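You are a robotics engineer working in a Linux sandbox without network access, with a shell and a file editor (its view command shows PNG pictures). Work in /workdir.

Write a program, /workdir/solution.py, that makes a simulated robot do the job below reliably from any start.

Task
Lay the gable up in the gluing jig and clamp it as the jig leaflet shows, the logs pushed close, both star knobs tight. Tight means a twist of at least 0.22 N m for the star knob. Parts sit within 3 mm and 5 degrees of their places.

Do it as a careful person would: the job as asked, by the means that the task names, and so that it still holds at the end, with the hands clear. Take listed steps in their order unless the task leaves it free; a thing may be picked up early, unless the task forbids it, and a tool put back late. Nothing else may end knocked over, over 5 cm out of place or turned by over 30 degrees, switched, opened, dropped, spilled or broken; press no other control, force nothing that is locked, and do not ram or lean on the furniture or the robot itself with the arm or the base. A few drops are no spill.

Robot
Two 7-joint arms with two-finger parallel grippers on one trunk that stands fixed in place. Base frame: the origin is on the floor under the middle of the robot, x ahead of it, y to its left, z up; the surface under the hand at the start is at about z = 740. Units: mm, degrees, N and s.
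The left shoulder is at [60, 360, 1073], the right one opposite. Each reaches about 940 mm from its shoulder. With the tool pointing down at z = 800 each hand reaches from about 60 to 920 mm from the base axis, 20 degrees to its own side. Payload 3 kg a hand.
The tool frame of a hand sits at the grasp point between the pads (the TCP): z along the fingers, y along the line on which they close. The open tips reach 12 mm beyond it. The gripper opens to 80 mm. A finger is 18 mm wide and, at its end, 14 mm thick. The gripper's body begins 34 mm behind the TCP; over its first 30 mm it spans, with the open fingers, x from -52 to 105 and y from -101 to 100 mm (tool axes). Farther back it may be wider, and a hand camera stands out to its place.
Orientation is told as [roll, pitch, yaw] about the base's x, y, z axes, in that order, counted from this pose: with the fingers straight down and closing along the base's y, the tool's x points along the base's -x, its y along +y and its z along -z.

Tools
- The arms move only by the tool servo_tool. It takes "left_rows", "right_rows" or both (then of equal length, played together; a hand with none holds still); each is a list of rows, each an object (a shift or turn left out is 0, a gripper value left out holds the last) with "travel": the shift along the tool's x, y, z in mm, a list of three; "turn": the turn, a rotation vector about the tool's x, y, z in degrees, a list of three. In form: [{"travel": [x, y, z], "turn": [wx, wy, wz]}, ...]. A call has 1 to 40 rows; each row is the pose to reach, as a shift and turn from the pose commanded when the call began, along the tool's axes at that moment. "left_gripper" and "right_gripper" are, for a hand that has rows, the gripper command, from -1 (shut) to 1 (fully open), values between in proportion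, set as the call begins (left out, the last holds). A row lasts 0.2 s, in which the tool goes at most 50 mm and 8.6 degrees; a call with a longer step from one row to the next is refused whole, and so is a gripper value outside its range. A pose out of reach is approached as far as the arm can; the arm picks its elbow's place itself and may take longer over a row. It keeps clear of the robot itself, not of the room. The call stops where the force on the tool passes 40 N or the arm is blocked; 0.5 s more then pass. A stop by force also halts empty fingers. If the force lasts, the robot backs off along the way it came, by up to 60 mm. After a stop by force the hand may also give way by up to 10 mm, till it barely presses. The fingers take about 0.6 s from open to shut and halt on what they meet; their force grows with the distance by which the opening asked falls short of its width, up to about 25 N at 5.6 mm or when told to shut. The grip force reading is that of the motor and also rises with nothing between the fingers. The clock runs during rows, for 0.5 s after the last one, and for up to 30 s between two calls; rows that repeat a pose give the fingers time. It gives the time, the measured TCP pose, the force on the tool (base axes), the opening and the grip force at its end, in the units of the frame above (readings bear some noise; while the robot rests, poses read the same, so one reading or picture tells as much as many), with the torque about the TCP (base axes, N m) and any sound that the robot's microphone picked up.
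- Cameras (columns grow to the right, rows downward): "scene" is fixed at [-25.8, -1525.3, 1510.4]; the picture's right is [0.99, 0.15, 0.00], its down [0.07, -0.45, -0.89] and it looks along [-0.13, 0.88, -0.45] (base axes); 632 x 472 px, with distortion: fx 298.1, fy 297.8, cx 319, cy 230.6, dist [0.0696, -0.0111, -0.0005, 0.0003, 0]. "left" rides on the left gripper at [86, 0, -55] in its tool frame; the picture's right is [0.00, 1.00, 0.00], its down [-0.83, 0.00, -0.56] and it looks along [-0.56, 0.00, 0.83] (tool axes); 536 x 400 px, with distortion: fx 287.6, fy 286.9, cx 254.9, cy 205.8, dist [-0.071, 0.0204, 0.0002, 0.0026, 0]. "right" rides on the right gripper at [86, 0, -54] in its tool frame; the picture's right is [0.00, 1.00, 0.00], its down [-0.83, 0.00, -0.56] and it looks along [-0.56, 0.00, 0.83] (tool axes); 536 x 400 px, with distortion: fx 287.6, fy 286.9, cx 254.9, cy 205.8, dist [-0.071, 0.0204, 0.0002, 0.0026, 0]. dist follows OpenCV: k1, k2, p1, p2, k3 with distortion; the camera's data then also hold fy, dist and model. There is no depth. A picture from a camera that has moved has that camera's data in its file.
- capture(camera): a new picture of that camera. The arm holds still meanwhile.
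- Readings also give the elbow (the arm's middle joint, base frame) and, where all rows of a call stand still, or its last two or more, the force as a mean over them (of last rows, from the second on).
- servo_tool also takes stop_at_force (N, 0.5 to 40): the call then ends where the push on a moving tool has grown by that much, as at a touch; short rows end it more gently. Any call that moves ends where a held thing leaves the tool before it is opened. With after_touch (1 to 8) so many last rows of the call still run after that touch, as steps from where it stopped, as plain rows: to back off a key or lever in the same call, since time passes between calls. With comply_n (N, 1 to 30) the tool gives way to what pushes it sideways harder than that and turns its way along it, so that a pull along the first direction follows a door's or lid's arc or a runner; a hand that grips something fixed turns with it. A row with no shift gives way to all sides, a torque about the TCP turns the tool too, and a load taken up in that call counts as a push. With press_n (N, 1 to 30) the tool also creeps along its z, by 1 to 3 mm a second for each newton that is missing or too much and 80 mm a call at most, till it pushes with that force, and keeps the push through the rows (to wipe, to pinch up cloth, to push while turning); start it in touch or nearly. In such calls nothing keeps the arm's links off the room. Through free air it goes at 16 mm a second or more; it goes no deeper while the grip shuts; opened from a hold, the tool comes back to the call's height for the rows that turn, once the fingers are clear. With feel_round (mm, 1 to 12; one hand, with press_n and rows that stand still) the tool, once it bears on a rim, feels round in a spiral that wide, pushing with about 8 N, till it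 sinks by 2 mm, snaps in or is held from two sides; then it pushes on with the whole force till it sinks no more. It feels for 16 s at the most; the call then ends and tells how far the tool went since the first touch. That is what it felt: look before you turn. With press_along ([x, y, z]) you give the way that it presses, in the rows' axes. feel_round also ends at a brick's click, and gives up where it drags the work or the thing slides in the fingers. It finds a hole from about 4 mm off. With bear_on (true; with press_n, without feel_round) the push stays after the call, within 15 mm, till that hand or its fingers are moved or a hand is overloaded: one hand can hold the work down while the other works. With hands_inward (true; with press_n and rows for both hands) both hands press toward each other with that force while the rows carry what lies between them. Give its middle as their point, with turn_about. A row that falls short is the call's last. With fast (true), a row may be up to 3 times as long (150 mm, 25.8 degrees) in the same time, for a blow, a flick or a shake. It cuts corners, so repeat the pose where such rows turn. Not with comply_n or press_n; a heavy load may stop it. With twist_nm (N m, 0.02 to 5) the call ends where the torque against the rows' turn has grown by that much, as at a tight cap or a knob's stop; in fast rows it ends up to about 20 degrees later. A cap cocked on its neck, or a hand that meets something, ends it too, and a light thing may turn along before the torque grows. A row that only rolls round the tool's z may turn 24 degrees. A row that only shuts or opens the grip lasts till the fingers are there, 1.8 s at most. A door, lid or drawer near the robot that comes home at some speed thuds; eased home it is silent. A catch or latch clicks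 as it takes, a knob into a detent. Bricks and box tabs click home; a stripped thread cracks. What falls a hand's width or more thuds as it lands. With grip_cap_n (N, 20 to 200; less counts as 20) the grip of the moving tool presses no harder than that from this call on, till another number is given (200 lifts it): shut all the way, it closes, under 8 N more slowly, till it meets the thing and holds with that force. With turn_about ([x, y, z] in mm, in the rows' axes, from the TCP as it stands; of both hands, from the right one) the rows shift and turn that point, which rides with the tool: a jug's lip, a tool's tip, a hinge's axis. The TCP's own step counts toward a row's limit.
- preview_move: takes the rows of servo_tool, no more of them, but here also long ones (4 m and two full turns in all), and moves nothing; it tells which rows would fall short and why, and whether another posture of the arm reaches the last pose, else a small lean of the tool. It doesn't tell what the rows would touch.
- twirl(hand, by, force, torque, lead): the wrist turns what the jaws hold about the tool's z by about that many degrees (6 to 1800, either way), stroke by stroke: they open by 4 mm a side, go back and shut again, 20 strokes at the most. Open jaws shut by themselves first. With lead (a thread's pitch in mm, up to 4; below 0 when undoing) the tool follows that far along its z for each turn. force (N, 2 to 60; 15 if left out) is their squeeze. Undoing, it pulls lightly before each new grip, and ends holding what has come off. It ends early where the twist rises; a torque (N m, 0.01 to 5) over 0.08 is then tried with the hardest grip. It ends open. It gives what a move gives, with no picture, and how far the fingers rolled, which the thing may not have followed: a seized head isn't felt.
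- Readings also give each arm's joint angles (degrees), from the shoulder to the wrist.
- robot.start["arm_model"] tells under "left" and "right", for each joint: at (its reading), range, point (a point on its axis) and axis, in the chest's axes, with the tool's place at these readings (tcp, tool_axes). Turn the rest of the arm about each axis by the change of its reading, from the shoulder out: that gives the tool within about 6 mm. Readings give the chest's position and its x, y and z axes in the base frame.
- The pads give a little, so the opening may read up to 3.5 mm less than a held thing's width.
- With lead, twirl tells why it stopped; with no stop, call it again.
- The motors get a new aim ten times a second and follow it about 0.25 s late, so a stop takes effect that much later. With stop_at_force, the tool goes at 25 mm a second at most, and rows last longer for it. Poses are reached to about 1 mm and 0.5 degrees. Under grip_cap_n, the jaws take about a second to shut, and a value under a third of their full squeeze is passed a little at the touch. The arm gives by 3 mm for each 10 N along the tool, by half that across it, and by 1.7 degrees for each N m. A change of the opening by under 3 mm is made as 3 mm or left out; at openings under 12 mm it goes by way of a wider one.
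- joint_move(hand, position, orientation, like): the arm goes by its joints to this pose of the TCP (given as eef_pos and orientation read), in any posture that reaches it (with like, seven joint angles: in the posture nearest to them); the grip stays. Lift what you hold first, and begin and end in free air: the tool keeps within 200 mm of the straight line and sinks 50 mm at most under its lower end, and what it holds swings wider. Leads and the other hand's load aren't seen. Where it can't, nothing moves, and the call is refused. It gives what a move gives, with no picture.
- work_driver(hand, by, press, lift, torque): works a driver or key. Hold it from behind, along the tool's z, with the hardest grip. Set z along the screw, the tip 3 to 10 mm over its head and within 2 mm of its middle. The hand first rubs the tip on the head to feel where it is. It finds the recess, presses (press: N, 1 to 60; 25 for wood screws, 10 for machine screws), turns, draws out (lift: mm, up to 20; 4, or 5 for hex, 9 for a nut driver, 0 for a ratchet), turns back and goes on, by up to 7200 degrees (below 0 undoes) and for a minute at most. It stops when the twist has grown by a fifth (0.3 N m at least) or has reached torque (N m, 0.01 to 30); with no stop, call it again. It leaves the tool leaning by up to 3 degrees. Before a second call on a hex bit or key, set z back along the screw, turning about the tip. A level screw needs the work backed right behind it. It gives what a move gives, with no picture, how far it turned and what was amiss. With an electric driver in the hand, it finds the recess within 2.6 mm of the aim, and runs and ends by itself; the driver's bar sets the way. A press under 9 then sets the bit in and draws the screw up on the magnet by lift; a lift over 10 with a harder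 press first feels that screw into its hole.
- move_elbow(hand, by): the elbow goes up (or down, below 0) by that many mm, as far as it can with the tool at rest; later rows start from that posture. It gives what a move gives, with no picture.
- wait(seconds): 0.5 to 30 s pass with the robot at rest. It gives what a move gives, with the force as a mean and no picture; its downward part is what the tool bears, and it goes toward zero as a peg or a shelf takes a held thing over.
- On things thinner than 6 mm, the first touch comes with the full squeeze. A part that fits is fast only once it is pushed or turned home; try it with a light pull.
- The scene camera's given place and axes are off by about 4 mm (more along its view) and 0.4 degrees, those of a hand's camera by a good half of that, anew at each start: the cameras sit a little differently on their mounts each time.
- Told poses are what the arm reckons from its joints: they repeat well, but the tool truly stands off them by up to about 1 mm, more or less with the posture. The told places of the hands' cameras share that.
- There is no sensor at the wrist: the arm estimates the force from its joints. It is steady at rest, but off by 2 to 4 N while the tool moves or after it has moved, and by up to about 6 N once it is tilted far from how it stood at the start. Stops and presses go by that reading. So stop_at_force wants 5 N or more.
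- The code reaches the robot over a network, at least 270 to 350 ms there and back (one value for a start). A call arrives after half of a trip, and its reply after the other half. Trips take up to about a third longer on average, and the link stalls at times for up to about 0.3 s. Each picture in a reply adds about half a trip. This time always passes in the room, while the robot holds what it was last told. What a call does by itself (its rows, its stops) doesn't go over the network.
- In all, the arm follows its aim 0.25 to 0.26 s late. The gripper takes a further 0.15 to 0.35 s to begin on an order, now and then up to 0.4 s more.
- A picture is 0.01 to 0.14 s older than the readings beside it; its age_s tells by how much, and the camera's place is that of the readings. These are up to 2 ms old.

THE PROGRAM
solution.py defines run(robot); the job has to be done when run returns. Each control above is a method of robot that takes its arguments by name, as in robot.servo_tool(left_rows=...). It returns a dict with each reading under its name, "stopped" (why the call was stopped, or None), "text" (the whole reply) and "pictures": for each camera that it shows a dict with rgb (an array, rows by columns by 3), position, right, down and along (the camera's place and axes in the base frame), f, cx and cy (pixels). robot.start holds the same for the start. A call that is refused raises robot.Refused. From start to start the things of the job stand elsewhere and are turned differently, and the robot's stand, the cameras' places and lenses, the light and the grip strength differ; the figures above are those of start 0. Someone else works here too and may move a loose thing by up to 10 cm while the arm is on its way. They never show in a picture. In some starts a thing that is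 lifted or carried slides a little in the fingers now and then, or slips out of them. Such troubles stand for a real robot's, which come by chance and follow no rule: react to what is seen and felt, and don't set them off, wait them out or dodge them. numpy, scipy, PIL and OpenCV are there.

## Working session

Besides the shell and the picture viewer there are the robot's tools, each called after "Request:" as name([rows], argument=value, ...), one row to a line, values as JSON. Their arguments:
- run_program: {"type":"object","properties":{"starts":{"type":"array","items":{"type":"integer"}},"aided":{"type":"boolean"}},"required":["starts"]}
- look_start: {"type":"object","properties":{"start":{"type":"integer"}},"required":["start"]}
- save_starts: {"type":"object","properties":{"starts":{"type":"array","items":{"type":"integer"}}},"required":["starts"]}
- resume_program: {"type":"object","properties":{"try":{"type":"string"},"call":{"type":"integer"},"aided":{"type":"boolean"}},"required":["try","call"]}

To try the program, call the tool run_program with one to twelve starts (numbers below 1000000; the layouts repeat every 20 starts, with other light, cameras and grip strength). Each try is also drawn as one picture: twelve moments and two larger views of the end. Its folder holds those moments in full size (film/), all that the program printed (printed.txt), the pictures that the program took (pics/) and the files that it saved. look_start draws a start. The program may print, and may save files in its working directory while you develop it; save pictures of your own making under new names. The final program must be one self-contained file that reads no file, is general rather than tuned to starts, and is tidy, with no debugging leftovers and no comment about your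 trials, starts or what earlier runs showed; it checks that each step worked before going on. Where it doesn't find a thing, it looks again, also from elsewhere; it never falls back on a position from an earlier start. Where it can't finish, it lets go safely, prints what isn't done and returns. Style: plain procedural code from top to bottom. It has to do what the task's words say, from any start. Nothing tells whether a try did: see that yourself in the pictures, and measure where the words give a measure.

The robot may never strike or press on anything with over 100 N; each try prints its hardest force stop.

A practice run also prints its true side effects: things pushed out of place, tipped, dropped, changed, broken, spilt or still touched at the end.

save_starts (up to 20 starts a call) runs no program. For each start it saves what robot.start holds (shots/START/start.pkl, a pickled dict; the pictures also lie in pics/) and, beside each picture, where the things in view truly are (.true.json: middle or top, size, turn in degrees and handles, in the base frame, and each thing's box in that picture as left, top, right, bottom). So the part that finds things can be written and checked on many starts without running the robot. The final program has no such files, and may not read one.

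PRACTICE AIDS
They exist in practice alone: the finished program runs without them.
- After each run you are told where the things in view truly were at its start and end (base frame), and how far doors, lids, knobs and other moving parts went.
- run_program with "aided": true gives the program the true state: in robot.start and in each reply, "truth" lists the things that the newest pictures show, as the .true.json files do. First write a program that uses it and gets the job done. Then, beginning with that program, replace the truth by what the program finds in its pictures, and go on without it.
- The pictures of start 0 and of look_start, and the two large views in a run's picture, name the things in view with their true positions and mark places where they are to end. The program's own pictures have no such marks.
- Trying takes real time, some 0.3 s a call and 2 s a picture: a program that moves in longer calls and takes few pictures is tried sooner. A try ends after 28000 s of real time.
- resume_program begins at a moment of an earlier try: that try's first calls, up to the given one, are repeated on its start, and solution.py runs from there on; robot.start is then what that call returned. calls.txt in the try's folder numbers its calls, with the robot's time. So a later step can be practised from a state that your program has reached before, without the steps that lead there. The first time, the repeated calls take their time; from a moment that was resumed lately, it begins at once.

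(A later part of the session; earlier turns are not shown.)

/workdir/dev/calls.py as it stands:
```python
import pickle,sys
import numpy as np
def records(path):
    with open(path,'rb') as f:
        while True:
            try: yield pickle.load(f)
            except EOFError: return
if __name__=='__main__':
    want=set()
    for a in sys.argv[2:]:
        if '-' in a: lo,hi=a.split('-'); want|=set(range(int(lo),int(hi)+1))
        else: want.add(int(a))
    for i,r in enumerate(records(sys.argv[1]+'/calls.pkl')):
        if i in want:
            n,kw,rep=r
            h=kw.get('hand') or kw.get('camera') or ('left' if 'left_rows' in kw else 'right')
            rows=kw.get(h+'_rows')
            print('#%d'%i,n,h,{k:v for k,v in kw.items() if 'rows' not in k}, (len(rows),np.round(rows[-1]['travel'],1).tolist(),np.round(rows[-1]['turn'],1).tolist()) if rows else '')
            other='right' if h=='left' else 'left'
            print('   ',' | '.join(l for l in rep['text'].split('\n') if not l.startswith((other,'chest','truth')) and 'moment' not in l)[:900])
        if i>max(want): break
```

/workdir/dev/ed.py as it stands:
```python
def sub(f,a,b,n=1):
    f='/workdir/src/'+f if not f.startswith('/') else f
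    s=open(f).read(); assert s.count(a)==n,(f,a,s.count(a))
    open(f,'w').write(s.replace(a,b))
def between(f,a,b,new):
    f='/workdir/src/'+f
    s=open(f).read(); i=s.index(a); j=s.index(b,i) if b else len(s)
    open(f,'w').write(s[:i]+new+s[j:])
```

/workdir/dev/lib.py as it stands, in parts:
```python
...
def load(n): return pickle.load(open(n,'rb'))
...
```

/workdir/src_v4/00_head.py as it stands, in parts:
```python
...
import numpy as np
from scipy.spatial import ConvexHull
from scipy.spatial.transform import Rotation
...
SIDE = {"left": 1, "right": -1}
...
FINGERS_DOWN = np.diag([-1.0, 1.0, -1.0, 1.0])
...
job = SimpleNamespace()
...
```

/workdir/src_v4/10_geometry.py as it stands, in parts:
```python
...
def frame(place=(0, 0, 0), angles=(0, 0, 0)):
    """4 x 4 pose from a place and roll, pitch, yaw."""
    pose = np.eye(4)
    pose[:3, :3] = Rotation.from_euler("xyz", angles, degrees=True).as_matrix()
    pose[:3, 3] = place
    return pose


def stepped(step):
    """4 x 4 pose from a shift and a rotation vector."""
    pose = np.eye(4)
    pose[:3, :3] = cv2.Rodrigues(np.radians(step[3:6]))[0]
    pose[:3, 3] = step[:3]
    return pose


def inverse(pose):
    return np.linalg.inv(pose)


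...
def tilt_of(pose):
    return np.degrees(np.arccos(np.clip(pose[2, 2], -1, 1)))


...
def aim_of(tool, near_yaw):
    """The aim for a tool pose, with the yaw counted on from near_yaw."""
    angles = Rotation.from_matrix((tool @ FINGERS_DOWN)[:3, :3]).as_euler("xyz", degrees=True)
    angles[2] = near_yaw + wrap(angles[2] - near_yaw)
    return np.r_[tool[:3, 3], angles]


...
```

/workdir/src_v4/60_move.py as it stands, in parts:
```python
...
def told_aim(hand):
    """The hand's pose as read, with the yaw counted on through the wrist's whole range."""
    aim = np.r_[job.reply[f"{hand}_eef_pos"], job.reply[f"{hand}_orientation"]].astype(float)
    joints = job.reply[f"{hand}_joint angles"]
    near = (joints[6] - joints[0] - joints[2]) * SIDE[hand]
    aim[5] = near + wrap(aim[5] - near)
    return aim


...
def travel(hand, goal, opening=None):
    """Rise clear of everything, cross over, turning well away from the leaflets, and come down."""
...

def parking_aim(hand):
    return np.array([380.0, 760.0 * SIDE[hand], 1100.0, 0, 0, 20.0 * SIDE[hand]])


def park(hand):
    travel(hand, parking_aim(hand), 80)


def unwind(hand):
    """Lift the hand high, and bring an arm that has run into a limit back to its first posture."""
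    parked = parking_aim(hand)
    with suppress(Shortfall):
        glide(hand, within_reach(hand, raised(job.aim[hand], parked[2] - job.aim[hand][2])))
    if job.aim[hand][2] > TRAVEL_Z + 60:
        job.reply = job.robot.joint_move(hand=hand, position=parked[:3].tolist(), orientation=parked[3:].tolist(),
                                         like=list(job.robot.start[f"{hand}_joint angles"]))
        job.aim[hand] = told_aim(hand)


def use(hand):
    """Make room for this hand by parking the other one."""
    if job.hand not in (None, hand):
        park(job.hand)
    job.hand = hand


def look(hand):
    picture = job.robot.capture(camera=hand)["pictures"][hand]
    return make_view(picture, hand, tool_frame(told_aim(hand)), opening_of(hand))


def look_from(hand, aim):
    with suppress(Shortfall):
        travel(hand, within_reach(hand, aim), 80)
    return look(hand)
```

```bash
cd /workdir && grep -v "  fit" runs/031_start244/trace.txt | sed -n '/#7[5-9] \|#8[0-9] /,$p' | cut -c1-260 | head -40
```

```text
 184 #76 grasp lower log left [436.1, 338.9, 761.2, -13.5, 2.4, 99.7] open 33.5 cost 1.98 
 193 #80 TOOK lower log [-25.1, 0.0, 8.2, 180.0, 0.1, 180.0] w 18.6
 193 #81    SHORT ['left hand out of reach, approached as far as the arm can: row 15 (row 15: joint 5, 6 at its end (1 is at the shoulder); short by 5.0 mm and 4.0 degrees)']
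 198 #81 MISHAP in put the left arm did not get there
 198 #82    SHORT ['left hand out of reach, approached as far as the arm can: row 2 (row 2: joint 5, 6 at its end (1 is at the shoulder); short by 7.0 mm and 0.0 degrees)']
 199 #83    SHORT ['left hand out of reach, approached as far as the arm can: row 1 (row 1: joint 5, 6 at its end (1 is at the shoulder); short by 12.0 mm and 1.0 degrees)']
 200 #83 UNWOUND [-20.3, 26.8, 35.8, 120.4, 164.7, -32.9, -130.2]
 200 #84    SHORT ['left hand out of reach, approached as far as the arm can: row 4 (row 4: joint 5, 6 at its end (1 is at the shoulder); short by 4.0 mm and 4.0 degrees)']
 202 #84 MISHAP in set_aside the left arm did not get there
 202 #85    SHORT ['left hand out of reach, approached as far as the arm can: row 2 (row 2: joint 5, 6 at its end (1 is at the shoulder); short by 7.0 mm and 0.0 degrees)']
 204 #86    SHORT ['left hand out of reach, approached as far as the arm can: row 1 (row 1: joint 5, 6 at its end (1 is at the shoulder); short by 12.0 mm and 1.0 degrees)']
 205 #86 UNWOUND [-22.8, 25.5, 39.6, 121.6, 163.6, -33.0, -135.0]
 205 #87    SHORT ['left hand out of reach, approached as far as the arm can: row 4 (row 4: joint 5, 6 at its end (1 is at the shoulder); short by 7.0 mm and 6.0 degrees)']
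 206 #87 MISHAP in set_aside the left arm did not get there
 206 #88    SHORT ['left hand out of reach, approached as far as the arm can: row 2 (row 2: joint 5, 6 at its end (1 is at the shoulder); short by 8.0 mm and 0.0 degrees)']
 208 #89    SHORT ['left hand out of reach, approached as far as the arm can: row 1 (row 1: joint 5, 6 at its end (1 is at the shoulder); short by 18.0 mm and 0.0 degrees)']
 209 #89 UNWOUND [-24.3, 24.3, 42.1, 122.5, 163.1, -33.2, -137.8]
 209 #90    SHORT ['left hand out of reach, approached as far as the arm can: row 4 (row 4: joint 5, 6 at its end (1 is at the shoulder); short by 7.0 mm and 6.0 degrees)']
 211 #90 MISHAP in set_aside the left arm did not get there
 211 #91    SHORT ['left hand out of reach, approached as far as the arm can: row 2 (row 2: joint 5, 6 at its end (1 is at the shoulder); short by 8.0 mm and 0.0 degrees)']
 212 #92    SHORT ['left hand out of reach, approached as far as the arm can: row 1 (row 1: joint 5, 6 at its end (1 is at the shoulder); short by 16.0 mm and 1.0 degrees)']
 213 #92 UNWOUND [-26.3, 22.8, 44.9, 123.5, 163.1, -33.0, -140.9]
 213 #93    SHORT ['left hand out of reach, approached as far as the arm can: row 4 (row 4: joint 5, 6 at its end (1 is at the shoulder); short by 7.0 mm and 6.0 degrees)']
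 215 #93 MISHAP in set_aside the left arm did not get there
 215 #94    SHORT ['left hand out of reach, approached as far as the arm can: row 2 (row 2: joint 5, 6 at its end (1 is at the shoulder); short by 7.0 mm and 1.0 degrees)']
 216 #95    SHORT ['left hand out of reach, approached as far as the arm can: row 1 (row 1: joint 5, 6 at its end (1 is at the shoulder); short by 19.0 mm and 0.0 degrees)']
 217 #95 UNWOUND [-28.0, 22.3, 47.2, 123.8, 162.7, -33.1, -144.0]
 217 #96    SHORT ['left hand out of reach, approached as far as the arm can: row 4 (row 4: joint 5, 6 at its end (1 is at the shoulder); short by 7.0 mm and 6.0 degrees)']
 219 #96 MISHAP in set_aside the left arm did not get there
 219 #97    SHORT ['left hand out of reach, approached as far as the arm can: row 2 (row 2: joint 5, 6 at its end (1 is at the shoulder); short by 7.0 mm and 1.0 degrees)']
 220 #98    SHORT ['left hand out of reach, approached as far as the arm can: row 1 (row 1: joint 5, 6 at its end (1 is at the shoulder); short by 19.0 mm and 0.0 degrees)']
 221 #98 UNWOUND [-28.1, 21.1, 47.6, 124.2, 163.7, -32.8, -148.1]
 221 #99    SHORT ['left hand out of reach, approached as far as the arm can: row 4 (row 4: joint 5, 6 at its end (1 is at the shoulder); short by 8.0 mm and 6.0 degrees)']
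 223 #99 MISHAP in set_aside the left arm did not get there
 223 #100    SHORT ['left hand out of reach, approached as far as the arm can: row 2 (row 2: joint 5, 6 at its end (1 is at the shoulder); short by 7.0 mm and 1.0 degrees)']
 225 #101    SHORT ['left hand out of reach, approached as far as the arm can: row 1 (row 1: joint 5, 6 at its end (1 is at the shoulder); short by 18.0 mm and 0.0 degrees)']
 226 #102    SHORT ['left hand out of reach, approached as far as the arm can: row 2 (row 2: joint 5, 6 at its end (1 is at the shoulder); short by 7.0 mm and 1.0 degrees)']
 228 #103    SHORT ['left hand out of reach, approached as far as the arm can: row 4 (row 4: joint 5, 6 at its end (1 is at the shoulder); short by 8.0 mm and 6.0 degrees)']
 229 #103 MISHAP in set_aside the left arm did not get there
 229 #104    SHORT ['left hand out of reach, approached as far as the arm can: row 2 (row 2: joint 5, 6 at its end (1 is at the shoulder); short by 7.0 mm and 1.0 degrees)']
```

```bash
cd /workdir && cat > dev/jc.py <<'EOF'
import sys,numpy as np; sys.path.insert(0,'dev')
from calls import records
lo,hi=map(int,sys.argv[2].split('-'))
for i,r in enumerate(records(sys.argv[1]+'/calls.pkl')):
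    if lo<=i<=hi and i:
        n,kw,rep=r; h=kw.get('hand') or kw.get('camera') or ('left' if 'left_rows' in kw else 'right')
        if n=='capture': print('#%d capture'%i); continue
        rows=kw.get(h+'_rows'); R=lambda a:np.round(a).astype(int).tolist()
        print('#%d'%i,h[0],n[:5],(len(rows),R(rows[-1]['travel']),R(rows[-1]['turn'])) if rows else '',R(rep[h+'_eef_pos']),R(rep[h+'_orientation']),'w',rep[h+'_gripper_width'],'F',R(rep[h+'_contact_force']),'q',R(rep[h+'_joint angles']),[l[l.index('(row'):][:100] for l in rep['text'].split('\n') if 'out of reach' in l and '(row' in l] or '',(rep['stopped'] or '')[:60],*[k for k in ('press_n','stop_at_force') if k in kw])
    if i>hi: break
EOF
python dev/jc.py runs/031_start244 82-112 | sed 's/, /,/g'; python - <<'EOF'
import pickle
s=pickle.load(open('/workdir/runs/031_start244/calls.pkl','rb'))
print([j['range'] for j in s['arm_model']['left']['joints']] if 'joints' in s['arm_model']['left'] else s['arm_model']['left'])
EOF
```

```text
#82 l servo (4,[0,-4,-25],[0,0,0]) [479,262,855] [-9,0,25] w 18.6 F [0,-1,-2] q [-19,28,35,120,164,-33,-130] ['(row 2: joint 5,6 at its end (1 is at the shoulder); short by 7.0 mm and 0.0 degrees)'] 
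#83 l servo (7,[2,-37,-242],[0,0,0]) [477,262,864] [-9,0,25] w 18.6 F [0,0,-1] q [-20,27,36,120,165,-33,-130] ['(row 1: joint 5,6 at its end (1 is at the shoulder); short by 12.0 mm and 1.0 degrees)'] 
#84 l servo (23,[64,-88,88],[-6,9,115]) [475,255,861] [-9,0,19] w 18.6 F [1,-1,-2] q [-21,28,38,120,163,-33,-134] ['(row 4: joint 5,6 at its end (1 is at the shoulder); short by 4.0 mm and 4.0 degrees)'] 
#85 l servo (4,[0,-4,-25],[0,0,0]) [474,255,866] [-9,-1,19] w 18.6 F [0,-1,-1] q [-22,27,39,121,163,-33,-135] ['(row 2: joint 5,6 at its end (1 is at the shoulder); short by 7.0 mm and 0.0 degrees)'] 
#86 l servo (7,[-4,-37,-232],[0,0,0]) [472,255,874] [-9,-1,19] w 18.6 F [0,0,-2] q [-23,26,40,122,164,-33,-135] ['(row 1: joint 5,6 at its end (1 is at the shoulder); short by 12.0 mm and 1.0 degrees)'] 
#87 l servo (22,[47,-88,98],[-5,10,108]) [472,251,873] [-9,-2,14] w 18.6 F [1,-1,-1] q [-23,26,41,122,162,-33,-137] ['(row 4: joint 5,6 at its end (1 is at the shoulder); short by 7.0 mm and 6.0 degrees)'] 
#88 l servo (4,[-1,-4,-25],[0,0,0]) [471,251,878] [-9,-3,14] w 18.6 F [0,-1,-2] q [-24,25,41,122,163,-33,-138] ['(row 2: joint 5,6 at its end (1 is at the shoulder); short by 8.0 mm and 0.0 degrees)'] 
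#89 l servo (6,[-10,-36,-219],[0,0,0]) [470,250,883] [-9,-3,14] w 18.6 F [0,-1,-1] q [-24,24,42,122,163,-33,-138] ['(row 1: joint 5,6 at its end (1 is at the shoulder); short by 18.0 mm and 0.0 degrees)'] 
#90 l servo (22,[38,-86,106],[-4,10,104]) [470,247,882] [-9,-3,11] w 18.6 F [-1,0,-1] q [-25,25,43,122,162,-33,-140] ['(row 4: joint 5,6 at its end (1 is at the shoulder); short by 7.0 mm and 6.0 degrees)'] 
#91 l servo (4,[-1,-4,-25],[0,0,0]) [469,247,885] [-9,-4,11] w 18.6 F [0,-1,-2] q [-25,24,44,123,162,-33,-140] ['(row 2: joint 5,6 at its end (1 is at the shoulder); short by 8.0 mm and 0.0 degrees)'] 
#92 l servo (6,[-14,-35,-212],[0,0,0]) [467,247,892] [-10,-4,11] w 18.6 F [0,0,-2] q [-26,23,45,124,163,-33,-141] ['(row 1: joint 5,6 at its end (1 is at the shoulder); short by 16.0 mm and 1.0 degrees)'] 
#93 l servo (21,[31,-83,115],[-3,11,100]) [467,242,891] [-10,-5,7] w 18.6 F [0,0,-2] q [-27,23,46,124,162,-33,-144] ['(row 4: joint 5,6 at its end (1 is at the shoulder); short by 7.0 mm and 6.0 degrees)'] 
#94 l servo (4,[-2,-4,-25],[0,0,0]) [467,243,897] [-10,-5,7] w 18.6 F [1,0,-1] q [-28,22,47,124,163,-33,-144] ['(row 2: joint 5,6 at its end (1 is at the shoulder); short by 7.0 mm and 1.0 degrees)'] 
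#95 l servo (6,[-19,-34,-200],[0,0,0]) [467,243,898] [-10,-5,7] w 18.6 F [0,0,-1] q [-28,22,47,124,163,-33,-144] ['(row 1: joint 5,6 at its end (1 is at the shoulder); short by 19.0 mm and 0.0 degrees)'] 
#96 l servo (21,[26,-79,120],[-3,12,96]) [466,239,895] [-9,-6,3] w 18.6 F [0,0,-2] q [-26,22,46,124,163,-32,-147] ['(row 4: joint 5,6 at its end (1 is at the shoulder); short by 7.0 mm and 6.0 degrees)'] 
#97 l servo (4,[-3,-4,-25],[0,0,0]) [465,239,901] [-9,-7,3] w 18.6 F [0,0,-1] q [-28,21,48,124,164,-33,-148] ['(row 2: joint 5,6 at its end (1 is at the shoulder); short by 7.0 mm and 1.0 degrees)'] 
#98 l servo (6,[-23,-32,-195],[0,0,0]) [466,239,903] [-9,-6,3] w 18.6 F [-1,-1,0] q [-28,21,48,124,164,-33,-148] ['(row 1: joint 5,6 at its end (1 is at the shoulder); short by 19.0 mm and 0.0 degrees)'] 
#99 l servo (20,[21,-76,125],[-2,13,92]) [464,235,901] [-9,-7,-1] w 18.6 F [0,0,-1] q [-28,22,49,124,162,-33,-150] ['(row 4: joint 5,6 at its end (1 is at the shoulder); short by 8.0 mm and 6.0 degrees)'] 
#100 l servo (4,[-3,-4,-25],[0,0,0]) [464,236,907] [-9,-7,-1] w 18.6 F [0,0,-1] q [-29,21,50,124,163,-33,-151] ['(row 2: joint 5,6 at its end (1 is at the shoulder); short by 7.0 mm and 1.0 degrees)'] 
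#101 l servo (6,[-25,-30,-189],[0,0,0]) [464,235,908] [-9,-7,-1] w 18.6 F [0,0,-1] q [-29,21,50,124,163,-33,-151] ['(row 1: joint 5,6 at its end (1 is at the shoulder); short by 18.0 mm and 0.0 degrees)'] 
#102 l servo (4,[-3,-4,-24],[0,0,0]) [464,236,914] [-9,-8,-1] w 18.6 F [0,0,-1] q [-31,20,51,125,164,-33,-152] ['(row 2: joint 5,6 at its end (1 is at the shoulder); short by 7.0 mm and 1.0 degrees)'] 
#103 l servo (20,[17,-71,135],[-1,14,88]) [463,232,911] [-9,-9,-4] w 18.6 F [-1,-1,-1] q [-31,20,52,125,163,-32,-154] ['(row 4: joint 5,6 at its end (1 is at the shoulder); short by 8.0 mm and 6.0 degrees)'] 
#104 l servo (4,[-4,-4,-24],[0,0,0]) [462,232,917] [-9,-9,-4] w 18.6 F [-1,-2,-1] q [-33,19,53,126,164,-32,-155] ['(row 2: joint 5,6 at its end (1 is at the shoulder); short by 7.0 mm and 1.0 degrees)'] 
#105 l servo (6,[-29,-29,-178],[0,0,0]) [462,232,918] [-9,-9,-4] w 18.6 F [-1,-1,-1] q [-33,19,53,126,164,-33,-155] ['(row 1: joint 5,6 at its end (1 is at the shoulder); short by 17.0 mm and 0.0 degrees)'] 
#106 l servo (4,[-4,-4,-24],[0,0,0]) [462,233,924] [-9,-10,-4] w 18.6 F [1,0,-1] q [-34,18,55,126,165,-33,-155] ['(row 2: joint 5,6 at its end (1 is at the shoulder); short by 7.0 mm and 1.0 degrees)'] 
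#107 l servo (19,[16,-67,145],[0,15,85]) [462,229,922] [-9,-10,-7] w 18.6 F [0,0,-1] q [-35,19,56,126,164,-33,-157] ['(row 4: joint 5,6 at its end (1 is at the shoulder); short by 9.0 mm and 6.0 degrees)'] 
#108 l servo (4,[-4,-4,-24],[0,0,0]) [462,229,928] [-9,-11,-7] w 18.6 F [0,0,0] q [-36,18,57,126,165,-33,-158] ['(row 2: joint 5,6 at its end (1 is at the shoulder); short by 7.0 mm and 1.0 degrees)'] 
#109 l servo (5,[-32,-26,-167],[0,0,0]) [461,229,929] [-9,-11,-7] w 18.6 F [0,-1,-1] q [-36,18,57,126,165,-33,-158] ['(row 1: joint 5,6 at its end (1 is at the shoulder); short by 21.0 mm and 0.0 degrees)'] 
#110 l servo (4,[-5,-4,-24],[0,0,0]) [461,229,935] [-9,-12,-7] w 18.6 F [0,0,-2] q [-39,17,60,126,165,-33,-158] ['(row 2: joint 5,6 at its end (1 is at the shoulder); short by 7.0 mm and 1.0 degrees)'] 
#111 l servo (19,[17,-61,155],[1,16,81]) [460,225,932] [-9,-12,-11] w 18.6 F [0,0,-1] q [-39,18,61,126,164,-33,-160] ['(row 4: joint 5,6 at its end (1 is at the shoulder); short by 9.0 mm and 6.0 degrees)'] 
#112 l servo (4,[-5,-4,-24],[0,0,0]) [460,226,938] [-9,-12,-11] w 18.6 F [0,0,-2] q [-41,17,62,127,165,-33,-161] ['(row 2: joint 5,6 at its end (1 is at the shoulder); short by 7.0 mm and 1.0 degrees)'] 
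{'at': [4.94, -18.8, 1.52, 137.62, 0.53, 61.17, 6.06], 'range': [[-164.0, 164.0], [-99.0, 99.0], [-164.0, 164.0], [6.0, 174.0], [-164.0, 164.0], [-33.0, 179.0], [-209.0, 119.0]], 'point': [[60.0, 360.0, 0.0], [60.0, 360.0, 0.0], [-41.5, 368.8, 299.1], [36.1, 359.9, 325.7], [410.1, 319.0, 212.9], [410.1, 319.0, 212.9], [497.6, 309.7, 105.9]], 'axis': [[0.0, 0.0, -1.0], [0.0862, 0.9963, 0.0], [0.3211, -0.0278, -0.9466], [0.1111, 0.9938, 0.0085], [-0.8711, 0.0932, 0.4821], [0.1067, 0.9943, 0.0005], [-0.0002, -0.0005, 1.0]], 'slides': [False, False, False, False, False, False, False], 'tcp': [497.6, 309.8, 5.9], 'tool_axes': [[-1.0, 0.0012, -0.0002], [0.0012, 1.0, 0.0005], [0.0002, 0.0005, -1.0]]}
```

```bash
cd /workdir && python dev/jc.py runs/031_start244 68-81 | sed 's/, /,/g'; python dev/jc.py runs/031_start244 113-124 | sed 's/, /,/g' | cut -c1-130;  python dev/jc.py runs/031_start264 68-84 | sed 's/, /,/g'; grep -E "#(7[0-9]) " runs/031_start244/trace.txt | grep -v "  fit" | cut -c1-200
```

```text
#68 l servo (5,[0,-6,-30],[0,0,0]) [571,119,808] [0,0,-90] w 0.0 F [0,0,0] q [3,30,21,122,-21,31,-51]  
#69 l servo (16,[0,29,-93],[8,8,-90]) [600,119,900] [0,10,0] w 80.0 F [1,0,0] q [13,25,11,110,-1,55,24]  
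#70 capture
#71 l servo (9,[135,179,77],[0,0,0]) [454,298,849] [0,10,0] w 80.0 F [1,-1,-1] q [2,5,6,150,2,35,7]  
#72 capture
#73 l servo (6,[0,130,0],[0,0,0]) [454,429,849] [0,10,0] w 80.0 F [0,0,0] q [-7,5,-3,150,-2,35,-7]  
#74 capture
#75 l servo (20,[19,-91,45],[20,-16,-99]) [427,337,808] [-12,2,100] w 49.9 F [0,0,0] q [15,10,-15,167,-18,-9,118]  
#76 capture
#77 l servo (3,[-1,1,22],[2,0,0]) [430,338,786] [-13,2,100] w 33.9 F [0,0,0] q [14,17,-13,165,-13,-15,115]  
#78 l servo (11,[-1,0,25],[0,0,0]) [436,339,762] [-14,2,100] w 33.9 F [-1,0,-1] q [5,23,0,163,2,-20,102]   stop_at_force
#79 l servo (1,[0,0,0],[0,0,0]) [436,339,762] [-14,2,100] w 18.6 F [-1,0,-1] q [5,23,0,163,2,-20,102]  
#80 l servo (4,[1,0,-24],[0,0,0]) [430,338,785] [-14,2,100] w 18.6 F [1,0,-1] q [5,17,-1,166,3,-16,102]  
#81 l servo (34,[214,-101,-28],[2,-20,-169]) [480,262,851] [-8,1,25] w 18.6 F [0,1,-1] q [-19,29,34,119,164,-33,-130] ['(row 15: joint 5,6 at its end (1 is at the shoulder); short by 5.0 mm and 4.0 degrees)'] 
#113 l servo (5,[-35,-24,-156],[0,0,0]) [460,226,939] [-9,-12,-11] w 18.6 F [1,-1,-1] q [-41,17,63,127,165,-33,-161] ['(row 1: joi
#114 l servo (4,[-5,-4,-24],[0,0,0]) [459,226,944] [-8,-13,-11] w 18.6 F [0,-1,-2] q [-43,16,65,127,165,-33,-161] ['(row 2: joint 
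#115 l servo (18,[16,-57,164],[2,17,78]) [459,222,940] [-8,-13,-14] w 18.6 F [0,0,-2] q [-43,17,66,127,163,-32,-163] ['(row 4: joi
#116 l servo (4,[-6,-3,-24],[0,0,0]) [458,222,946] [-8,-14,-14] w 18.6 F [0,-1,-1] q [-45,16,67,127,164,-32,-164] ['(row 2: joint 
#117 l servo (5,[-37,-21,-148],[0,0,0]) [458,222,948] [-8,-14,-14] w 18.6 F [0,0,-1] q [-45,16,68,127,165,-33,-164] ['(row 1: join
#118 l servo (4,[-6,-3,-24],[0,0,0]) [458,222,954] [-8,-14,-14] w 18.6 F [-1,-1,-1] q [-48,16,70,127,165,-33,-164] ['(row 2: joint
#119 l servo (18,[18,-51,173],[3,17,74]) [458,219,950] [-8,-15,-18] w 18.6 F [1,0,-1] q [-48,17,71,127,163,-32,-166] ['(row 4: joi
#68 l servo (5,[0,-6,-30],[0,0,0]) [571,121,809] [0,0,-90] w 0.0 F [-1,0,0] q [0,31,24,123,-23,31,-49]  
#69 l servo (16,[0,29,-92],[8,8,-90]) [600,120,901] [0,10,0] w 80.0 F [0,0,-1] q [10,25,14,110,-2,55,25]  
#70 capture
#71 l servo (9,[135,179,76],[0,0,0]) [454,298,850] [0,10,0] w 80.0 F [-1,-1,0] q [-1,5,9,150,1,35,8]  
#72 capture
#73 l servo (6,[0,130,0],[0,0,0]) [455,428,850] [0,10,0] w 80.0 F [-1,0,-2] q [-10,5,0,150,-3,35,-7]  
#74 capture
#75 l servo (20,[19,-91,44],[19,-15,-99]) [428,338,809] [-11,2,100] w 49.9 F [0,0,0] q [6,9,-4,167,-3,-7,106]  
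#76 capture
#77 l servo (3,[-1,0,21],[1,0,0]) [432,339,789] [-12,2,100] w 33.9 F [-1,-1,0] q [6,15,-3,165,-3,-12,106]  
#78 l servo (11,[-1,0,26],[0,0,0]) [436,340,763] [-12,2,100] w 33.9 F [-1,0,0] q [2,22,3,162,6,-16,99]   stop_at_force
#79 l servo (1,[0,0,0],[0,0,0]) [436,340,763] [-12,2,100] w 18.7 F [-1,0,1] q [2,22,3,162,6,-16,99]  
#80 l servo (4,[1,0,-24],[0,0,0]) [431,339,787] [-12,2,100] w 18.7 F [-1,0,-2] q [3,15,3,165,7,-12,98]  
#81 l servo (33,[214,-99,-30],[2,-18,-169]) [558,145,846] [0,0,-90] w 18.7 F [-1,-1,-1] q [25,20,-1,129,1,31,-67]  
#82 capture
#83 l servo (6,[0,0,48],[0,0,0]) [557,145,797] [0,0,-90] w 18.7 F [0,-1,0] q [24,27,-1,128,1,25,-67]  
#84 l servo (10,[0,0,18],[0,0,0]) [557,145,779] [0,0,-90] w 18.7 F [0,0,-1] q [24,30,0,127,1,23,-67]   stop_at_force
 171 #70   jig [619.3, 119.1, 761.3, -0.0, 0.0, -0.0] [([620.0, 120.0, 771.0], -90.0, 0)]
 171 #70 CHECK upper log [-0.1, -0.1, -0.1] 0.05 0.66
 171 #70 CHECK upper log [-0.1, -0.1, -0.1] 0.05 0.66
 177 #74 closer lower log [433.7, 363.3, 752.3, -12.0, 2.5, 99.7] 0.7 [([434.0, 364.0, 752.0], 100.0, 14)]
 177 #74 grasp lower log left [436.2, 338.8, 761.2, -12.0, 2.5, 99.7] open 33.5 cost 1.94 
 184 #76 grasp lower log left [436.1, 338.9, 761.2, -13.5, 2.4, 99.7] open 33.5 cost 1.98 
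```

```bash
cd /workdir && export OMP_NUM_THREADS=1 OPENBLAS_NUM_THREADS=1 && cat > /tmp/t.py <<'EOF'
exec(open('dev/lib.py').read())
s=next(records('runs/031_start244/calls.pkl'))
print({k:v for k,v in s.items() if 'chest' in k}); print(s['arm_model']['right'])
def fk(hand,q):
    m=s['arm_model'][hand]; T=np.eye(4)
    for a,at,p,ax in zip(q,m['at'],m['point'],m['axis']):
        T=T@frame(p)@stepped(np.r_[0,0,0,(a-at)*np.array(ax)])@frame(-np.array(p))
    tool=frame(m['tcp']); tool[:3,:3]=np.array(m['tool_axes']).T
    C=frame(s['chest position']); C[:3,:3]=np.array(s['chest axes']).T
    return C@T@tool
for q in ([-29,21,50,124,163,-33,-151],[5,17,-1,166,3,-16,102],[25,20,-1,129,1,31,-67]): print(aim_of(fk('left',q),0).round())
a=np.array([-29,21,50,124,163,-33,-151.]); b=np.array([-21.9,-8.5,-28.4,122.8,-4.2,64.5,-28.3])
print(aim_of(fk('right',b),0).round(), aim_of(fk('left',b),0).round())
for t in np.linspace(0,1,9): print(aim_of(fk('left',a+(b-a)*t),0).round())
import collections
for run in sorted(glob.glob('runs/027*')+glob.glob('runs/031*')+glob.glob('runs/023*')):
    lo=99; ev=[]
    for i,r in enumerate(records(run+'/calls.pkl')):
        if i and r[0]!='capture':
            h=r[1].get('hand') or ('left' if 'left_rows' in r[1] else 'right'); q=r[2][h+'_joint angles']; lo=min(lo,q[5])
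            if abs(q[4])>70: ev.append((i,round(q[4]),round(q[5])))
    print(run[5:],lo,len(ev),ev[:1],ev[-1:],max([abs(e[1]) for e in ev]+[0]))
EOF
python /tmp/t.py
```

```text
{'chest position': [-0.0, -0.0, 1073.0], 'chest axes': [[1.0, 0.0, 0.0], [0.0, 1.0, 0.0], [0.0, 0.0, 1.0]]}
{'at': [35.08, -13.16, 6.39, 135.36, 1.7, 57.64, 40.46], 'range': [[-164.0, 164.0], [-99.0, 99.0], [-164.0, 164.0], [6.0, 174.0], [-164.0, 164.0], [-33.0, 179.0], [-209.0, 119.0]], 'point': [[60.0, -360.0, 0.0], [60.0, -360.0, 0.0], [1.1, -401.3, 307.7], [61.2, -347.9, 326.4], [340.5, -107.2, 191.0], [340.5, -107.2, 191.0], [407.6, -50.1, 84.2]], 'axis': [[0.0, 0.0, 1.0], [-0.5747, 0.8184, 0.0], [-0.1863, -0.1308, 0.9738], [-0.6598, 0.751, -0.0253], [0.6441, 0.5478, -0.534], [-0.648, 0.7616, -0.0003], [0.0013, 0.0007, -1.0]], 'slides': [False, False, False, False, False, False, False], 'tcp': [407.8, -50.0, -15.8], 'tool_axes': [[-1.0, 0.0013, -0.0013], [0.0012, 1.0, 0.0007], [0.0013, 0.0007, -1.0]]}
[466. 230. 909.  -9.  -8.  -2.]
[425. 343. 781. -13.   2. 101.]
[555. 140. 848.  -0.  -0. -90.]
[ 379. -761. 1100.    0.   -0.  -20.] [ 379.  761. 1100.   -0.   -0.   20.]
[466. 230. 909.  -9.  -8.  -2.]
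[558. 333. 917.  -4. -25.   4.]
[627. 424. 959.  -2. -40.   5.]
[ 666.  494. 1012.   -4.  -48.    3.]
[ 672.  549. 1059.   -5.  -50.    0.]
[ 646.  598. 1088.   -7.  -44.   -1.]
[ 588.  648. 1099.   -8.  -32.    1.]
[ 498.  704. 1099.   -7.  -17.    8.]
[ 379.  761. 1100.   -0.   -0.   20.]
023_start181 -12.9 10 [(475, -101, 40)] [(498, -115, 21)] 117
023_start182 -0.2 0 [] [] 0
023_start184 -20.4 4 [(964, -73, 94)] [(1054, -71, 109)] 73
023_start185 7.5 6 [(104, -77, 18)] [(313, 73, 26)] 79
023_start186 1.9 3 [(1135, 71, 95)] [(1205, 71, 95)] 71
023_start187 3.4 0 [] [] 0
023_start188 -3.8 15 [(196, -87, 6)] [(443, -88, 41)] 121
023_start189 -4.5 6 [(1243, -70, 110)] [(1343, -70, 110)] 73
023_start190 -12.1 5 [(689, 79, 9)] [(694, 77, 10)] 79
023_start193 3.2 5 [(411, -85, 7)] [(416, -99, 10)] 109
027_start230 7.4 0 [] [] 0
027_start231 1.8 4 [(165, -110, 2)] [(168, -111, 2)] 120
027_start232 -13.8 0 [] [] 0
027_start233 -16.6 8 [(157, -72, 28)] [(251, 75, 59)] 76
027_start234 -1.8 40 [(167, -113, 35)] [(255, -81, 78)] 124
027_start235 -4.8 5 [(98, 81, 41)] [(103, 86, 40)] 93
027_start236 0.3 0 [] [] 0
027_start237 10.4 7 [(140, -131, 34)] [(159, -70, 65)] 140
027_start238 9.1 0 [] [] 0
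027_start239 -5.8 2 [(198, 75, 29)] [(199, 75, 29)] 75
027_start240 -22.7 5 [(137, -87, 26)] [(142, -94, 27)] 100
027_start241 10.7 0 [] [] 0
031_start242 -0.4 0 [] [] 0
031_start243 -10.7 0 [] [] 0
031_start244 -33.2 39 [(81, 164, -33)] [(119, 163, -32)] 165
031_start245 6.3 4 [(113, -72, 31)] [(119, -74, 40)] 75
031_start246 0.5 2 [(86, -80, 14)] [(87, -80, 14)] 80
031_start247 3.2 0 [] [] 0
031_start248 3.1 0 [] [] 0
031_start249 9.6 0 [] [] 0
031_start257 11.5 5 [(142, -130, 36)] [(147, -134, 38)] 139
031_start260 -11.7 10 [(139, -86, 24)] [(178, -112, 2)] 130
031_start263 -11.0 0 [] [] 0
031_start264 -15.9 0 [] [] 0
```

```bash
cd /workdir && export OMP_NUM_THREADS=1 OPENBLAS_NUM_THREADS=1 && cat > /tmp/e.py <<'EOF'
exec(open('dev/ed.py').read())
sub('00_head.py','from scipy.spatial import ConvexHull','from scipy.optimize import least_squares\nfrom scipy.spatial import ConvexHull')
sub('60_move.py','''    near = (joints[6] - joints[0] - joints[2]) * SIDE[hand]
''','''    near = (joints[6] + joints[4] * np.cos(np.radians(joints[5])) - joints[0] - joints[2]) * SIDE[hand]
''')
between('60_move.py','def parking_aim(hand):','def use(hand):','''def park(hand):
    travel(hand, np.array([380.0, 760.0 * SIDE[hand], 1100.0, 0, 0, 20.0 * SIDE[hand]]), 80)


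def tool_at(hand, joints):
    """The tool's pose at these joint angles, by the arm's model."""
    model, pose = job.robot.start["arm_model"][hand], frame(job.reply["chest position"])
    for turn, point, axis in zip(np.subtract(joints, model["at"]), model["point"], model["axis"]):
        pose = pose @ frame(point) @ stepped(np.r_[0, 0, 0, turn * np.array(axis)]) @ inverse(frame(point))
    return pose @ np.r_[np.c_[np.transpose(model["tool_axes"]), model["tcp"]], [[0, 0, 0, 1]]]


def way_back(hand, joints):
    """Postures that lift the hand straight up and then lead to the arm's first posture."""
    low, high = np.transpose(job.robot.start["arm_model"][hand]["range"]) + [[3], [-3]]
    place, postures = tool_at(hand, joints)[:3, 3], [np.clip(joints, low, high)]
    for height in np.linspace(place[2], max(place[2], job.table_z + 330), 4)[1:]:
        postures.append(least_squares(
            lambda posture: np.r_[tool_at(hand, posture)[:3, 3] - [*place[:2], height], posture - postures[-1]],
            postures[-1], bounds=(low, high)).x)
    return postures[1:] + list(np.linspace(postures[-1], job.robot.start[f"{hand}_joint angles"], 6)[1:])


def unwind(hand):
    """Free an arm that has run into a limit or flipped its wrist, in short moves by its joints."""
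    for posture in way_back(hand, job.reply[f"{hand}_joint angles"]):
        aim = aim_of(tool_at(hand, posture), 0).tolist()
        with suppress(job.robot.Refused):
            job.reply = job.robot.joint_move(hand=hand, position=aim[:3], orientation=aim[3:], like=posture.tolist())
    job.aim[hand] = told_aim(hand)


''')
EOF
python /tmp/e.py; cat > /tmp/t.py <<'EOF'
exec(open('dev/lib.py').read())
import time
job.table_z=740; out=[]; rng=np.random.default_rng(0); dy=[]
for run in sorted(glob.glob('runs/027*')+glob.glob('runs/031*')):
    for i,r in enumerate(records(run+'/calls.pkl')):
        if i==0: job.robot=SimpleNamespace(start=r); continue
        if r[0]=='capture': continue
        job.reply=r[2]; h=r[1].get('hand') or ('left' if 'left_rows' in r[1] else 'right'); q=np.array(r[2][h+'_joint angles'])
        dy.append(abs(told_aim(h)[5]-(q[6]+q[4]*np.cos(np.radians(q[5]))-q[0]-q[2])*SIDE[h]))
        if (abs(q[4])>90 or abs(q[2])>90 or q[6]<-190 or q[6]>110 or q[3]<40) and rng.random()<0.3 or rng.random()<0.01:
            w=[q]+way_back(h,q); P=np.vstack([np.linspace(a,b,4) for a,b in zip(w,w[1:])])
            T=[tool_at(h,p) for p in P]; z=np.array([t[2,3] for t in T]); p0=T[0][:3,3]
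            out.append((z[12:].min(), z[:12].min()-z[0], max(np.linalg.norm(t[:2,3]-p0[:2]) for t in T[:4]), tilt_of(T[3]@FINGERS_DOWN)-tilt_of(T[0]@FINGERS_DOWN), max(tilt_of(t@FINGERS_DOWN) for t in T), max(t[0,3]-0.72*(t[2,3]-740) for t in T[12:]), min(np.hypot(*t[:2,3]) for t in T)))
print(len(out)); print(np.percentile(out,[0,5,50,95,100],axis=0).round()); print(np.max(dy))
EOF
time python /tmp/t.py
```

```text
155
[[ 773.    0.    0.   -3.    2.  203.  349.]
 [ 925.    0.    1.   -2.   10.  263.  383.]
 [1047.    0.    3.    5.   24.  347.  533.]
 [1069.    0.    6.   15.   63.  467.  642.]
 [1092.    0.   15.   29.  123.  533.  675.]]
35.76133584142795
real	0m13.006s
user	0m12.598s
sys	0m0.248s
```

```bash
cd /workdir && ls && wc -l src/* && cat src/60_move.py
```

```text
dev
pics
runs
shots
solution.py
src
src_v1
src_v2
src_v3
src_v4
start0
truth_all.txt
   61 src/00_head.py
  130 src/10_geometry.py
   19 src/20_shapes.py
  182 src/30_fit.py
  305 src/40_find.py
  225 src/50_plan.py
  134 src/60_move.py
  421 src/70_steps.py
   90 src/80_run.py
 1567 total
# ---------------------------------------------------------------- moving and looking

def told_aim(hand):
    """The hand's pose as read, with the yaw counted on through the wrist's whole range."""
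    aim = np.r_[job.reply[f"{hand}_eef_pos"], job.reply[f"{hand}_orientation"]].astype(float)
    joints = job.reply[f"{hand}_joint angles"]
    near = (joints[6] + joints[4] * np.cos(np.radians(joints[5])) - joints[0] - joints[2]) * SIDE[hand]
    aim[5] = near + wrap(aim[5] - near)
    return aim


def opening_of(hand):
    return job.reply[f"{hand}_gripper_width"]


def raised(aim, by):
    return np.asarray(aim, float) + [0, 0, by, 0, 0, 0]


def play(hand, aims, opening=None, **options):
    """Send one call of rows through the aims, and tell whether it was stopped."""
    back = inverse(tool_frame(job.aim[hand]))
    steps = [back @ tool_frame(aim) for aim in aims]
    options[f"{hand}_rows"] = [{"travel": step[:3, 3].tolist(),
                                "turn": Rotation.from_matrix(step[:3, :3]).as_rotvec(degrees=True).tolist()}
                               for step in steps]
    if opening is not None:
        options[f"{hand}_gripper"] = float(np.clip(opening / 40 - 1, -1, 1))
    job.reply = job.robot.servo_tool(**options)
    error = told_aim(hand) - aims[-1]
    ran_freely = not job.reply["stopped"] and "press_n" not in options
    job.aim[hand] = aims[-1] + 0.2 * error if ran_freely and np.abs(error).max() < 2.5 else told_aim(hand)
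    if job.held and opening is None and opening_of(hand) < job.held.width - 5:
        kind, job.held = job.held.kind, None
        raise Mishap(f"the {kind} slipped out of the fingers")
    if ran_freely and np.abs(error).max() > 5:
        raise Shortfall(f"the {hand} arm did not get there")
    return bool(job.reply["stopped"])


def rows_between(start, goal, pace, turn):
    """How many rows a move takes, with so much shift and turn in each."""
    roll, pitch, yaw = np.abs(goal - start)[3:]
    return int(np.ceil(max(np.linalg.norm((goal - start)[:3]) / pace, np.hypot(roll + yaw, pitch) / turn, 1)))


def glide(hand, *goals, opening=None, pace=45.0):
    """Move through free air, easing into and out of each goal."""
    aims, here = [job.aim[hand]], job.aim[hand]
    for goal in goals:
        if np.abs(goal - here).max() > 0.05 or len(aims) == 1:
            shares = np.r_[0.5, np.ones(rows_between(here, goal, pace, 7.5) - 1), 0.5]
            for share in np.cumsum(shares) / shares.sum():
                aim = eased(hand, here + (goal - here) * share)
                aims += list(np.linspace(aims[-1], aim, rows_between(aims[-1], aim, 48, 8) + 1)[1:])
        here = goal
    for first in range(1, len(aims), 40):
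        if play(hand, aims[first:first + 40], opening if first == 1 else None):
            raise Mishap(f"the {hand} hand was stopped on its way: {job.reply['stopped'][:90]}")


def creep(hand, *goals, pace=2.0):
    """Move slowly through the goals till something is touched, and tell whether it was."""
    aims, here = [], job.aim[hand]
    for goal in goals:
        aims += list(np.linspace(here, goal, rows_between(here, goal, pace, 2) + 1)[1:])
        here = goal
    return any(play(hand, aims[first:first + 40], stop_at_force=TOUCH_FORCE) for first in range(0, len(aims), 40))


def set_jaws(hand, opening):
    play(hand, [job.aim[hand]], opening)


def travel(hand, goal, opening=None):
    """Rise clear of everything, cross over, turning well away from the leaflets, and come down."""
    level = TRAVEL_Z
    for aim in (job.aim[hand], goal) if job.held else ():
        corners = apply(tool_frame(aim) @ job.held.pose, SHAPES[job.held.kind]["corners"])
        level = max(level, aim[2] - corners[:, 2].min() + job.table_z + 88)
    ends = [np.r_[aim[:2], max(aim[2], level), aim[3:]] for aim in (job.aim[hand], goal)]
    if abs(ends[0][5] - ends[1][5]) > 15:
        ends[1:1] = [np.r_[min(aim[0], job.bench[0] + 235 + 0.7 * (aim[2] - TRAVEL_Z)), aim[1:]] for aim in ends]
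    glide(hand, *ends, goal, opening=opening)


def park(hand):
    travel(hand, np.array([380.0, 760.0 * SIDE[hand], 1100.0, 0, 0, 20.0 * SIDE[hand]]), 80)


def tool_at(hand, joints):
    """The tool's pose at these joint angles, by the arm's model."""
    model, pose = job.robot.start["arm_model"][hand], frame(job.reply["chest position"])
    for turn, point, axis in zip(np.subtract(joints, model["at"]), model["point"], model["axis"]):
        pose = pose @ frame(point) @ stepped(np.r_[0, 0, 0, turn * np.array(axis)]) @ inverse(frame(point))
    return pose @ np.r_[np.c_[np.transpose(model["tool_axes"]), model["tcp"]], [[0, 0, 0, 1]]]


def way_back(hand, joints):
    """Postures that lift the hand straight up and then lead to the arm's first posture."""
    low, high = np.transpose(job.robot.start["arm_model"][hand]["range"]) + [[3], [-3]]
    place, postures = tool_at(hand, joints)[:3, 3], [np.clip(joints, low, high)]
    for height in np.linspace(place[2], max(place[2], job.table_z + 330), 4)[1:]:
        postures.append(least_squares(
            lambda posture: np.r_[tool_at(hand, posture)[:3, 3] - [*place[:2], height], posture - postures[-1]],
            postures[-1], bounds=(low, high)).x)
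    return postures[1:] + list(np.linspace(postures[-1], job.robot.start[f"{hand}_joint angles"], 6)[1:])


def unwind(hand):
    """Free an arm that has run into a limit or flipped its wrist, in short moves by its joints."""
    for posture in way_back(hand, job.reply[f"{hand}_joint angles"]):
        aim = aim_of(tool_at(hand, posture), 0).tolist()
        with suppress(job.robot.Refused):
            job.reply = job.robot.joint_move(hand=hand, position=aim[:3], orientation=aim[3:], like=posture.tolist())
    job.aim[hand] = told_aim(hand)


def use(hand):
    """Make room for this hand by parking the other one."""
    if job.hand not in (None, hand):
        park(job.hand)
    job.hand = hand


def look(hand):
    picture = job.robot.capture(camera=hand)["pictures"][hand]
    return make_view(picture, hand, tool_frame(told_aim(hand)), opening_of(hand))


def look_from(hand, aim):
    with suppress(Shortfall):
        travel(hand, within_reach(hand, aim), 80)
    return look(hand)
```

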